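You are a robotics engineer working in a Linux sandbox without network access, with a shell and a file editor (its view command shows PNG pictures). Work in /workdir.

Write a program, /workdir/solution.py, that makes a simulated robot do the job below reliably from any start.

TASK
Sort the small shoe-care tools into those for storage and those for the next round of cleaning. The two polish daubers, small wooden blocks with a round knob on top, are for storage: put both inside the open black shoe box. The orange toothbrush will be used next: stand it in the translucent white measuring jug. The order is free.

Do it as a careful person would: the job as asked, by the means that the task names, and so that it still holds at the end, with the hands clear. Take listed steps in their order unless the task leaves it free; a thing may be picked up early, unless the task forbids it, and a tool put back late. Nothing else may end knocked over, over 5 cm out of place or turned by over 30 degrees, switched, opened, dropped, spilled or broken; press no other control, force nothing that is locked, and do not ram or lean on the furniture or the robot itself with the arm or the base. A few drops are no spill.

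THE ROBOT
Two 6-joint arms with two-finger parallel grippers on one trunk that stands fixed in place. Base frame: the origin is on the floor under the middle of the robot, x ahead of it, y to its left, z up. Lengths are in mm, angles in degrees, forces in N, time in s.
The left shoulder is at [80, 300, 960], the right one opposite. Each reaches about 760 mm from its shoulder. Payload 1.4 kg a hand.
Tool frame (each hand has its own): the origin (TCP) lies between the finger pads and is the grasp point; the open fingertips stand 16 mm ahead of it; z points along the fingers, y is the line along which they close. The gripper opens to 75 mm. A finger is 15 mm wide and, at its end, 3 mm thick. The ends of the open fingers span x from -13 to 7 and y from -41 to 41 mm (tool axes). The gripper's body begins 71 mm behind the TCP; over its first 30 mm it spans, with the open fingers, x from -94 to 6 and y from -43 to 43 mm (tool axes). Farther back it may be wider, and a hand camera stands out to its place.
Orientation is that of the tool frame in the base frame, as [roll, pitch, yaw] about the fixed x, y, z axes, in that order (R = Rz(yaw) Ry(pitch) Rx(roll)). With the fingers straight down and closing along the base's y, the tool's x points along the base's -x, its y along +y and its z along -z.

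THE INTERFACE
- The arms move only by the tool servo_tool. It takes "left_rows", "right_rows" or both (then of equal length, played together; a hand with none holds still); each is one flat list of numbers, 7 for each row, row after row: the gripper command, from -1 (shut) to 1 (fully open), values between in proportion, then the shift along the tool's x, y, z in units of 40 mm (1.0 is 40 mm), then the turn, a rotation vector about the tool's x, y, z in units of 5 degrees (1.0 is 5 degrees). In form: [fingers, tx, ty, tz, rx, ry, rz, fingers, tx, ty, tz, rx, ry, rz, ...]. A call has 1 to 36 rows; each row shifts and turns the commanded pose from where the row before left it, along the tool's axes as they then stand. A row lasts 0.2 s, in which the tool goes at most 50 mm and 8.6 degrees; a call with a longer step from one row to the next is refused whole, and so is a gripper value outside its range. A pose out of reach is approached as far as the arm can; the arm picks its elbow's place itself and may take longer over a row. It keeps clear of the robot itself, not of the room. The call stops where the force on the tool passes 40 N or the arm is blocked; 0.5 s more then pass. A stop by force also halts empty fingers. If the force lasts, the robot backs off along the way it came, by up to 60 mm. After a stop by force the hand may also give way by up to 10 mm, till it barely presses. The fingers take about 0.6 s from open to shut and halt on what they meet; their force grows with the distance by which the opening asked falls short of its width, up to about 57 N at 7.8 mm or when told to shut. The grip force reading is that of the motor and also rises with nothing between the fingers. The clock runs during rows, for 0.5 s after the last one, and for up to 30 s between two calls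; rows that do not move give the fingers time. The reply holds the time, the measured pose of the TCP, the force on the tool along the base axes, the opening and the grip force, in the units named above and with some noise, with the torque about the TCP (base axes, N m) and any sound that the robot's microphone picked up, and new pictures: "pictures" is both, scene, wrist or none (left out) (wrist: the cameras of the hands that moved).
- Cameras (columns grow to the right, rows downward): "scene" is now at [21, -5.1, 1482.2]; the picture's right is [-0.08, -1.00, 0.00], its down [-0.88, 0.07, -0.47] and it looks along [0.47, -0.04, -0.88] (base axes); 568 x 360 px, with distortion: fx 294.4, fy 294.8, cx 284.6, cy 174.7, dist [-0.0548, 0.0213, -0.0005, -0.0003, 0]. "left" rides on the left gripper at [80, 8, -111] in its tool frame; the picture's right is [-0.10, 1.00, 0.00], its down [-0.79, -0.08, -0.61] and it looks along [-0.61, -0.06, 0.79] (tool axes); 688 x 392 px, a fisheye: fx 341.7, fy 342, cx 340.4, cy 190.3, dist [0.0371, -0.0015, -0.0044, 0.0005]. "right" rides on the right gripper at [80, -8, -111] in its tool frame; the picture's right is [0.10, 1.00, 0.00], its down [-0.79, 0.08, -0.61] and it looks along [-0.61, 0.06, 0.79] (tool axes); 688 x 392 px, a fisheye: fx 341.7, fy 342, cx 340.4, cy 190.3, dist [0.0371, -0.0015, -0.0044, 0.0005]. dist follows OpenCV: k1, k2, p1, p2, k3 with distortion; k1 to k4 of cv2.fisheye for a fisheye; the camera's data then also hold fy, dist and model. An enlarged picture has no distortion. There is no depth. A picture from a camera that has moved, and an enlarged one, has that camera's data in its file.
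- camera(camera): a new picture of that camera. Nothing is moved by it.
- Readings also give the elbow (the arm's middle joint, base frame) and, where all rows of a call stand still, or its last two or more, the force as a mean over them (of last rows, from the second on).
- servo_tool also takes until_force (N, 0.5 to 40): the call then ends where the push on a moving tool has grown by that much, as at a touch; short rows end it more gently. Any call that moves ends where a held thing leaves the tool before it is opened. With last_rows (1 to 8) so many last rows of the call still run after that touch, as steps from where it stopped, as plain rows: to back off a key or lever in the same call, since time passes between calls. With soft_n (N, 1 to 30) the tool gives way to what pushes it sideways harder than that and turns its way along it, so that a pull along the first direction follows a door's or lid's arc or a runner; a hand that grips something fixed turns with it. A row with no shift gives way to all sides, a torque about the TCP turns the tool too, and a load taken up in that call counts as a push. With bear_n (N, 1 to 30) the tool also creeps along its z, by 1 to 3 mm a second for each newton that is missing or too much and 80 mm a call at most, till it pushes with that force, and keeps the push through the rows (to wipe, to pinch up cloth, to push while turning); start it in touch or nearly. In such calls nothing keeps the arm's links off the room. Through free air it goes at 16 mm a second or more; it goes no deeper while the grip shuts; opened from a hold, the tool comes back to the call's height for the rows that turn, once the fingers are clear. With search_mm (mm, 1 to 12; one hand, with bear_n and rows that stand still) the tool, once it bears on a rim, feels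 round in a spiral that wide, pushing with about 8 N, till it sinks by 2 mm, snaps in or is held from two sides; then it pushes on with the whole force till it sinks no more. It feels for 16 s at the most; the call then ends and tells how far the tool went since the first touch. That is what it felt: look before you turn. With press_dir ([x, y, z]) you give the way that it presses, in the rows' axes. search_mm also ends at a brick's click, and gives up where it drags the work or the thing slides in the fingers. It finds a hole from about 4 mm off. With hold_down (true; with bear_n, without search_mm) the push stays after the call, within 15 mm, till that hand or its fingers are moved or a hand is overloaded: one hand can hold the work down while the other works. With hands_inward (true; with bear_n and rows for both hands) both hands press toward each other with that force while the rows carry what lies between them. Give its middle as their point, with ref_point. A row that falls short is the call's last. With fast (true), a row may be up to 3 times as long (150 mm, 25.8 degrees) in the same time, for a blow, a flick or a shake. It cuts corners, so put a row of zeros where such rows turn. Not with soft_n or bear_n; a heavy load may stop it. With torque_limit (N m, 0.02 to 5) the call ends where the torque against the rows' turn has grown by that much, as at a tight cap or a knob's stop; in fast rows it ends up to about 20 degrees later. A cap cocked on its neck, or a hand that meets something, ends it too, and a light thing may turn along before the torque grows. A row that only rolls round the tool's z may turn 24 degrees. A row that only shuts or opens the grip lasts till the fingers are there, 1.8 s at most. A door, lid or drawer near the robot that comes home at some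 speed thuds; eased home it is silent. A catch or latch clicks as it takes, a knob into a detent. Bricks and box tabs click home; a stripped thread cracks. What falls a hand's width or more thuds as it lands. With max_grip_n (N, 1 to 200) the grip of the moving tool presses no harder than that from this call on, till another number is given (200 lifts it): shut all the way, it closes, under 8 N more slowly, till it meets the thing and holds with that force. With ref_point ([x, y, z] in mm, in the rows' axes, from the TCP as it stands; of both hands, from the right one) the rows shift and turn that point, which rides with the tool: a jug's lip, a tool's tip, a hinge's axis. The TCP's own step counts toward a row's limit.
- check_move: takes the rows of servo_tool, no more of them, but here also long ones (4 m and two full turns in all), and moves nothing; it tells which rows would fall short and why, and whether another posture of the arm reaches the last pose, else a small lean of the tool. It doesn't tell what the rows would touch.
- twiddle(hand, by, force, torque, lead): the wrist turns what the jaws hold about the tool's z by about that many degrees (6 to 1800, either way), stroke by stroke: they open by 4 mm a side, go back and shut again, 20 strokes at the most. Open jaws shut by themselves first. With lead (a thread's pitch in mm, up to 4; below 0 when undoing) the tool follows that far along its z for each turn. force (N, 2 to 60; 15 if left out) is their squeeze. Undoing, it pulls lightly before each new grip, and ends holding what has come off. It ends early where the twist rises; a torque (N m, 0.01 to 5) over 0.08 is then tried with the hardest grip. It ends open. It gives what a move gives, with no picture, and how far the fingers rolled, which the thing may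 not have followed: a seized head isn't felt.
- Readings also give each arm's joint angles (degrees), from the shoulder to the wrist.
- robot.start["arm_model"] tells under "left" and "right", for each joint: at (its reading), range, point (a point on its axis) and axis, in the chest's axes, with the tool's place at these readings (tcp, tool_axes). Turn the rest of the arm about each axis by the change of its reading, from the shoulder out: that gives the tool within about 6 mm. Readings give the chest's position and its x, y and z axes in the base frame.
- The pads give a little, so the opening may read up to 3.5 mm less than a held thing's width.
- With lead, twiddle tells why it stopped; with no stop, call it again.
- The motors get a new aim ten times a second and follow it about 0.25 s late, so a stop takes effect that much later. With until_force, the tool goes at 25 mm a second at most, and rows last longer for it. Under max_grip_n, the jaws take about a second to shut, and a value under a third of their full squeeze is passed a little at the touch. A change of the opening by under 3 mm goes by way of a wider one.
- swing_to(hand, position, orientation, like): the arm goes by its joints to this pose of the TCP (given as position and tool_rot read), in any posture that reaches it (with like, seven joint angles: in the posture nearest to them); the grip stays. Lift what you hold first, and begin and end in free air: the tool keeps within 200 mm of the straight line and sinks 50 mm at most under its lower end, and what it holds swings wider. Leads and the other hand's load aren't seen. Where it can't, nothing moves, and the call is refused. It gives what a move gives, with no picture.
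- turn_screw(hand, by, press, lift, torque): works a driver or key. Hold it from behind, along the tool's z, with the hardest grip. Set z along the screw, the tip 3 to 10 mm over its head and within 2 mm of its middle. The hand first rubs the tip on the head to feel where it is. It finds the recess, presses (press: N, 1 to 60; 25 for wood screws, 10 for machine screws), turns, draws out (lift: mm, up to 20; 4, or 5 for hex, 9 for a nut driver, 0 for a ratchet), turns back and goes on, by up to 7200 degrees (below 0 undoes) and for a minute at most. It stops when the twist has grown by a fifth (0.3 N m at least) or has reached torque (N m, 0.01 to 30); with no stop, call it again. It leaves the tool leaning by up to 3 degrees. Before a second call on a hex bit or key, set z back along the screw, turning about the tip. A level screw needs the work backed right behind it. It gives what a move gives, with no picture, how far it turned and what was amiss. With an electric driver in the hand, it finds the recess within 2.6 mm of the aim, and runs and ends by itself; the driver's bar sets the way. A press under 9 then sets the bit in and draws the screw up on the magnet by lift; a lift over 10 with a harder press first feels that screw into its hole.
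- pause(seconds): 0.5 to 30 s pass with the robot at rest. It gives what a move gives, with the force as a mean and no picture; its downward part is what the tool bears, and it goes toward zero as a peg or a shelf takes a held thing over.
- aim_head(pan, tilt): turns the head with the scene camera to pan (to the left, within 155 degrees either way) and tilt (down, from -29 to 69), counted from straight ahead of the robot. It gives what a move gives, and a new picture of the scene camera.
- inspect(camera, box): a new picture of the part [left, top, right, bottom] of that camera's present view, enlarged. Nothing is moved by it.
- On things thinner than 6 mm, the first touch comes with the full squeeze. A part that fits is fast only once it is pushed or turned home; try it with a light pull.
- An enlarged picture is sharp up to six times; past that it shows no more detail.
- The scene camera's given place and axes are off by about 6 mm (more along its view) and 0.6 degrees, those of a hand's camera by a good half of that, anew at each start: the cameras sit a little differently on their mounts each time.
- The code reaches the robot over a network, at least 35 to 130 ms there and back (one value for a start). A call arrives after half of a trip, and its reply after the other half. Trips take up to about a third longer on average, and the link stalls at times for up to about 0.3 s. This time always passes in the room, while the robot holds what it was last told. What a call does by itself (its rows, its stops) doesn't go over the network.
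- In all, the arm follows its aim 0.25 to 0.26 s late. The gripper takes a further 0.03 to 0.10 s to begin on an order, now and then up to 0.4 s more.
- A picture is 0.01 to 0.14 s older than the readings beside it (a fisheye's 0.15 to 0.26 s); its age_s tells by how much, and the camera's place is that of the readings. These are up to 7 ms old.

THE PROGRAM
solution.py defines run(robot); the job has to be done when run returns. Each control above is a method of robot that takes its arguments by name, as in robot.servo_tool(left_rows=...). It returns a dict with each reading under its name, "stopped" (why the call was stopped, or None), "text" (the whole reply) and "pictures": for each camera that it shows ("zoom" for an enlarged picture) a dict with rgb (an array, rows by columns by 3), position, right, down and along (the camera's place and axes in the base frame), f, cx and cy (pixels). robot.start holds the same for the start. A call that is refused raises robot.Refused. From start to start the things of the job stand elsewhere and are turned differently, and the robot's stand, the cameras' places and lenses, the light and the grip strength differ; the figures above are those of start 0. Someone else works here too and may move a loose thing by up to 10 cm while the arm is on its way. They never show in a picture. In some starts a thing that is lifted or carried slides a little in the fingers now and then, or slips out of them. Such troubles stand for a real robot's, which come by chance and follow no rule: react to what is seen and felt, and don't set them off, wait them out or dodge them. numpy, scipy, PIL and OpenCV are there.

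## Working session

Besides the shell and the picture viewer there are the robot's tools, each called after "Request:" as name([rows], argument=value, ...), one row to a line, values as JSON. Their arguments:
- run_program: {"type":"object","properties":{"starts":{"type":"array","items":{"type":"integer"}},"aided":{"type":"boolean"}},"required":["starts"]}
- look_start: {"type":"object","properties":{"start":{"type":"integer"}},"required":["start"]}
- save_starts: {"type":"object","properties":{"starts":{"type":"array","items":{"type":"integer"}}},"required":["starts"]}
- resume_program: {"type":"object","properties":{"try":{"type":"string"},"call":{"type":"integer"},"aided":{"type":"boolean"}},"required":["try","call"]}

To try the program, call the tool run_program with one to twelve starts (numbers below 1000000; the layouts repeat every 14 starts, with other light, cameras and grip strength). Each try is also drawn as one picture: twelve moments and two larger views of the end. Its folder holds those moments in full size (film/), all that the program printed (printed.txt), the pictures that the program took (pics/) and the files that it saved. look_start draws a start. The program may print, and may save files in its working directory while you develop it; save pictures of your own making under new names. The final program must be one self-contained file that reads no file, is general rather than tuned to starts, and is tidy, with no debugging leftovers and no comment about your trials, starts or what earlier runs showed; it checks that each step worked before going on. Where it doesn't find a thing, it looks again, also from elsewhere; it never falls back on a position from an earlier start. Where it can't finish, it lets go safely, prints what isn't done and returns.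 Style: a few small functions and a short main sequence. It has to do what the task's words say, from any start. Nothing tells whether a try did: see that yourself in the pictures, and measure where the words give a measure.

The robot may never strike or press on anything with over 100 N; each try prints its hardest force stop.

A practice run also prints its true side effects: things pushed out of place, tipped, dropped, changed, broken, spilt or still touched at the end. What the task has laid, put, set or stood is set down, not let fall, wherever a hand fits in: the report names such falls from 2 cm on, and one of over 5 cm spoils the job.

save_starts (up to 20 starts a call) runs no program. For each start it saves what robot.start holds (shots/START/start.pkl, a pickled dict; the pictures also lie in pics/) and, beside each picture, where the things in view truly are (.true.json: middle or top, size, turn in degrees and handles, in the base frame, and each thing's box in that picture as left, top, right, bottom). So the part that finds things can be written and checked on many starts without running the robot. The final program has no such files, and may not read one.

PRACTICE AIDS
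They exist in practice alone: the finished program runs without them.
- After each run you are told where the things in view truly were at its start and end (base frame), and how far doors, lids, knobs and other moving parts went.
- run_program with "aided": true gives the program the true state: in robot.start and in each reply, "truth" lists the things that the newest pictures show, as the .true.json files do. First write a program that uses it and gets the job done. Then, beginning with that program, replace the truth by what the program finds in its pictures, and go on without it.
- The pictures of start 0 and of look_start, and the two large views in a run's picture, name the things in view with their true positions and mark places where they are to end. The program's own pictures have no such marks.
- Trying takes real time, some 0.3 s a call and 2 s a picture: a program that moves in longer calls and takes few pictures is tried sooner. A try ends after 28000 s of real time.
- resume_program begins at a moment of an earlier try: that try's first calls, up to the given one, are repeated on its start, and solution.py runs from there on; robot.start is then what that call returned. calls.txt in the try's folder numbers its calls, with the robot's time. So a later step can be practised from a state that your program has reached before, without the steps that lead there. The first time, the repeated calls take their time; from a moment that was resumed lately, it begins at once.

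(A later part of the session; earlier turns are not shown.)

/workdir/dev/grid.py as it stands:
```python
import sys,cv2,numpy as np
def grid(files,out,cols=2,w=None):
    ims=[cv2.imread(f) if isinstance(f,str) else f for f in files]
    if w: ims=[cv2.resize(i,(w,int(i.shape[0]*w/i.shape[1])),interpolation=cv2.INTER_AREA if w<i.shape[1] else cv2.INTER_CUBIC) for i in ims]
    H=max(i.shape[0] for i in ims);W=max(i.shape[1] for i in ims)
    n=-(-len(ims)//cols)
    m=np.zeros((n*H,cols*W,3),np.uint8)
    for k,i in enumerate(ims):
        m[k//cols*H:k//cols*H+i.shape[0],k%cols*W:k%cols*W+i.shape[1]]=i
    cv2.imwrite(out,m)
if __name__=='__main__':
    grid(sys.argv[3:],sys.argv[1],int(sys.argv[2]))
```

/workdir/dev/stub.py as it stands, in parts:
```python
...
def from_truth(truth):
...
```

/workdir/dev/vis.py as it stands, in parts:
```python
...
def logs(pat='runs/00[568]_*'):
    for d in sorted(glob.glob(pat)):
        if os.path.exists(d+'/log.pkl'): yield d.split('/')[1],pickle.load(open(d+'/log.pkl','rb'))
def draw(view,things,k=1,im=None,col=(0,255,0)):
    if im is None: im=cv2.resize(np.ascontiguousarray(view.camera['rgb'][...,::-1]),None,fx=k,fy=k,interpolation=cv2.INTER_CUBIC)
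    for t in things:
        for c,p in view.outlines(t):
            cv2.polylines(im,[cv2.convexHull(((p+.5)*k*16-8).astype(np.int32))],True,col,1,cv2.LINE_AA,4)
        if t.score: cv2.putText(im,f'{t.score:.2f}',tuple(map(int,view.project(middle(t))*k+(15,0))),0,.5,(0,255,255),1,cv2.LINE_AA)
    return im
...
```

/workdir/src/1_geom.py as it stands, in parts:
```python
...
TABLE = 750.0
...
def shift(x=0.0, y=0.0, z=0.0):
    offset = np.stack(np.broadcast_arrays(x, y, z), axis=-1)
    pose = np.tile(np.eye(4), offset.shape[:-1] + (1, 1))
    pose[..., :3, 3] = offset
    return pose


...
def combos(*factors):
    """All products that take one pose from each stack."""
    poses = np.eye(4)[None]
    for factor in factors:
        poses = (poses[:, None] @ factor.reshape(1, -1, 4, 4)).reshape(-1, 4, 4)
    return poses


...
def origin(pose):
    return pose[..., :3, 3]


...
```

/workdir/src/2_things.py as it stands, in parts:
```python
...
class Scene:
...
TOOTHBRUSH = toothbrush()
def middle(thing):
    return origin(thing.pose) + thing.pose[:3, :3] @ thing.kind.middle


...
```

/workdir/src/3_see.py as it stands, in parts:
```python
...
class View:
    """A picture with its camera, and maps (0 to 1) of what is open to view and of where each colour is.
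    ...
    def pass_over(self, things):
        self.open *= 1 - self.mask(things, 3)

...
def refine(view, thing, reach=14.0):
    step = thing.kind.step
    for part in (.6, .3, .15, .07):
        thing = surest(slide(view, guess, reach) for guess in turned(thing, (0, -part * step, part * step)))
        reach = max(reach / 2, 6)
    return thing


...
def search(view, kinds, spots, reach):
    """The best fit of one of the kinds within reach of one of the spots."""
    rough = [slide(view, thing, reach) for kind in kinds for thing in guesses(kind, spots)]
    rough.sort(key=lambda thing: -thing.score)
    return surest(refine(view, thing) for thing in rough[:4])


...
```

View /workdir/dev/v.png

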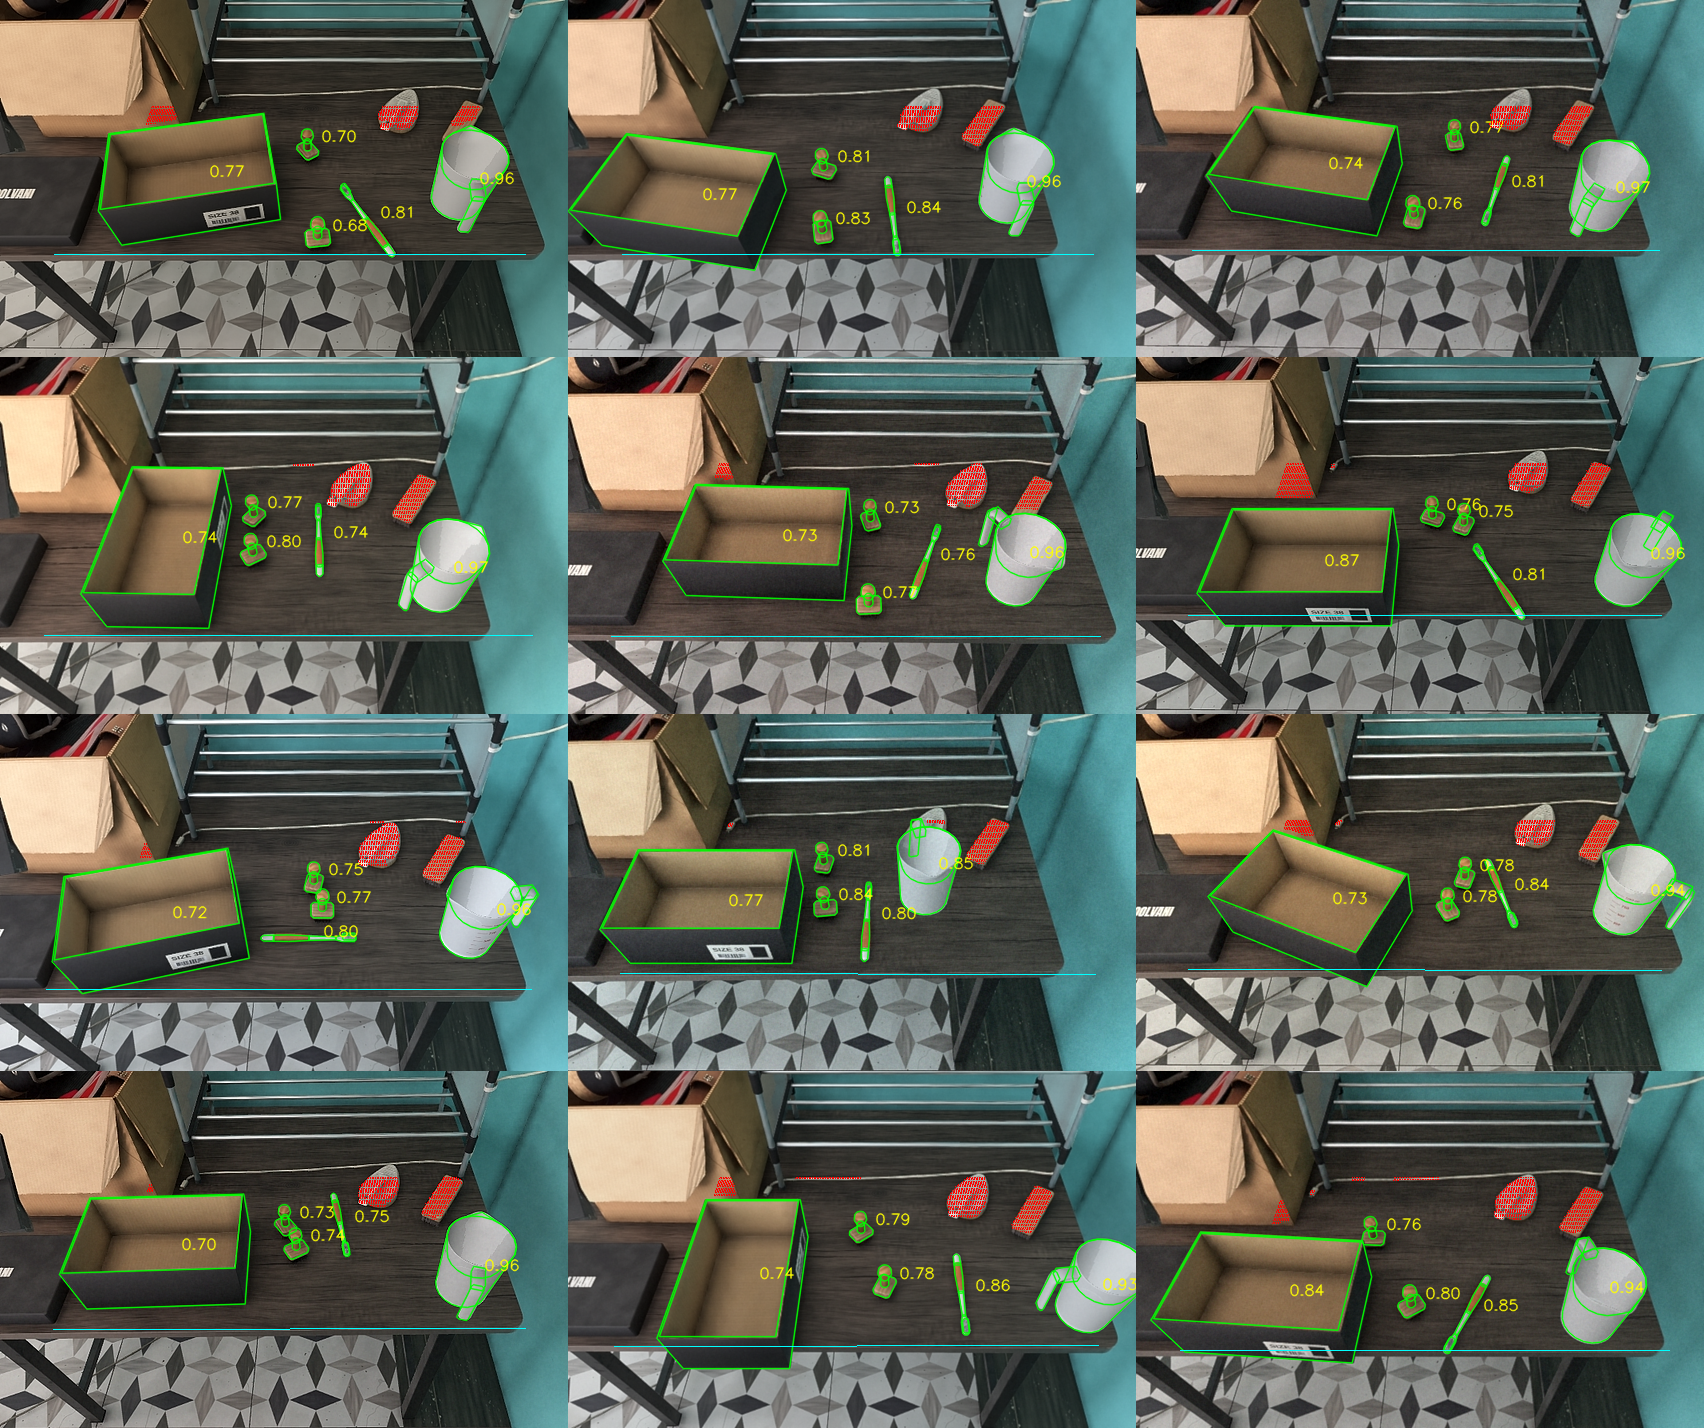

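```bash
cd /workdir && cat > dev/t9.py <<'E'
exec(open('dev/vis.py').read())
SP=origin(combos(shift([480,660],0,TABLE),shift(y=np.arange(-450,451,180))))
ims=[]
for n,L in logs('runs/008*'):
    e=[e for e in L if e['label']=='overview'][-1]
    tr=from_truth([t for t in e['all'] if t.get('tilt',0)<30]); v=View(e['zoom'],np.array([600,-30,750.]),200)
    sc=Scene([]); sc.box=refine(v,tr.box,25); sc.jug=refine(v,tr.jug,25); v.pass_over(sc.standing)
    t=search(v,[TOOTHBRUSH],SP,130); print(n,t.score,middle(t))
    if t.score>.5: ims.append(draw(v,[t]))
if ims: grid(ims,'dev/v.png',3)
E
python3 dev/t9.py
```

```text
008_start14 0.6454647779464722 [439.3 601.4 757.6]
008_start15 0.36704424023628235 [421.7 431.1 757.6]
008_start16 0.39936256408691406 [450.6 506.8 757.6]
008_start17 0.32376086711883545 [ 602.8 -325.6  757.6]
008_start20 0.5799800157546997 [391.2 571.5 757.6]
008_start22 0.6838966608047485 [432.5 599.3 757.6]
008_start23 0.4147006571292877 [ 639.7 -393.6  757.6]
008_start24 0.34253615140914917 [428.8 449.5 757.6]
008_start25 0.6250408291816711 [428.2 597.  757.6]
008_start26 0.372077077627182 [ 648.3 -378.1  757.6]
008_start27 0.5933610200881958 [398.2 578.1 757.6]
008_start32 0.38227272033691406 [390.3 489.3 757.6]
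```

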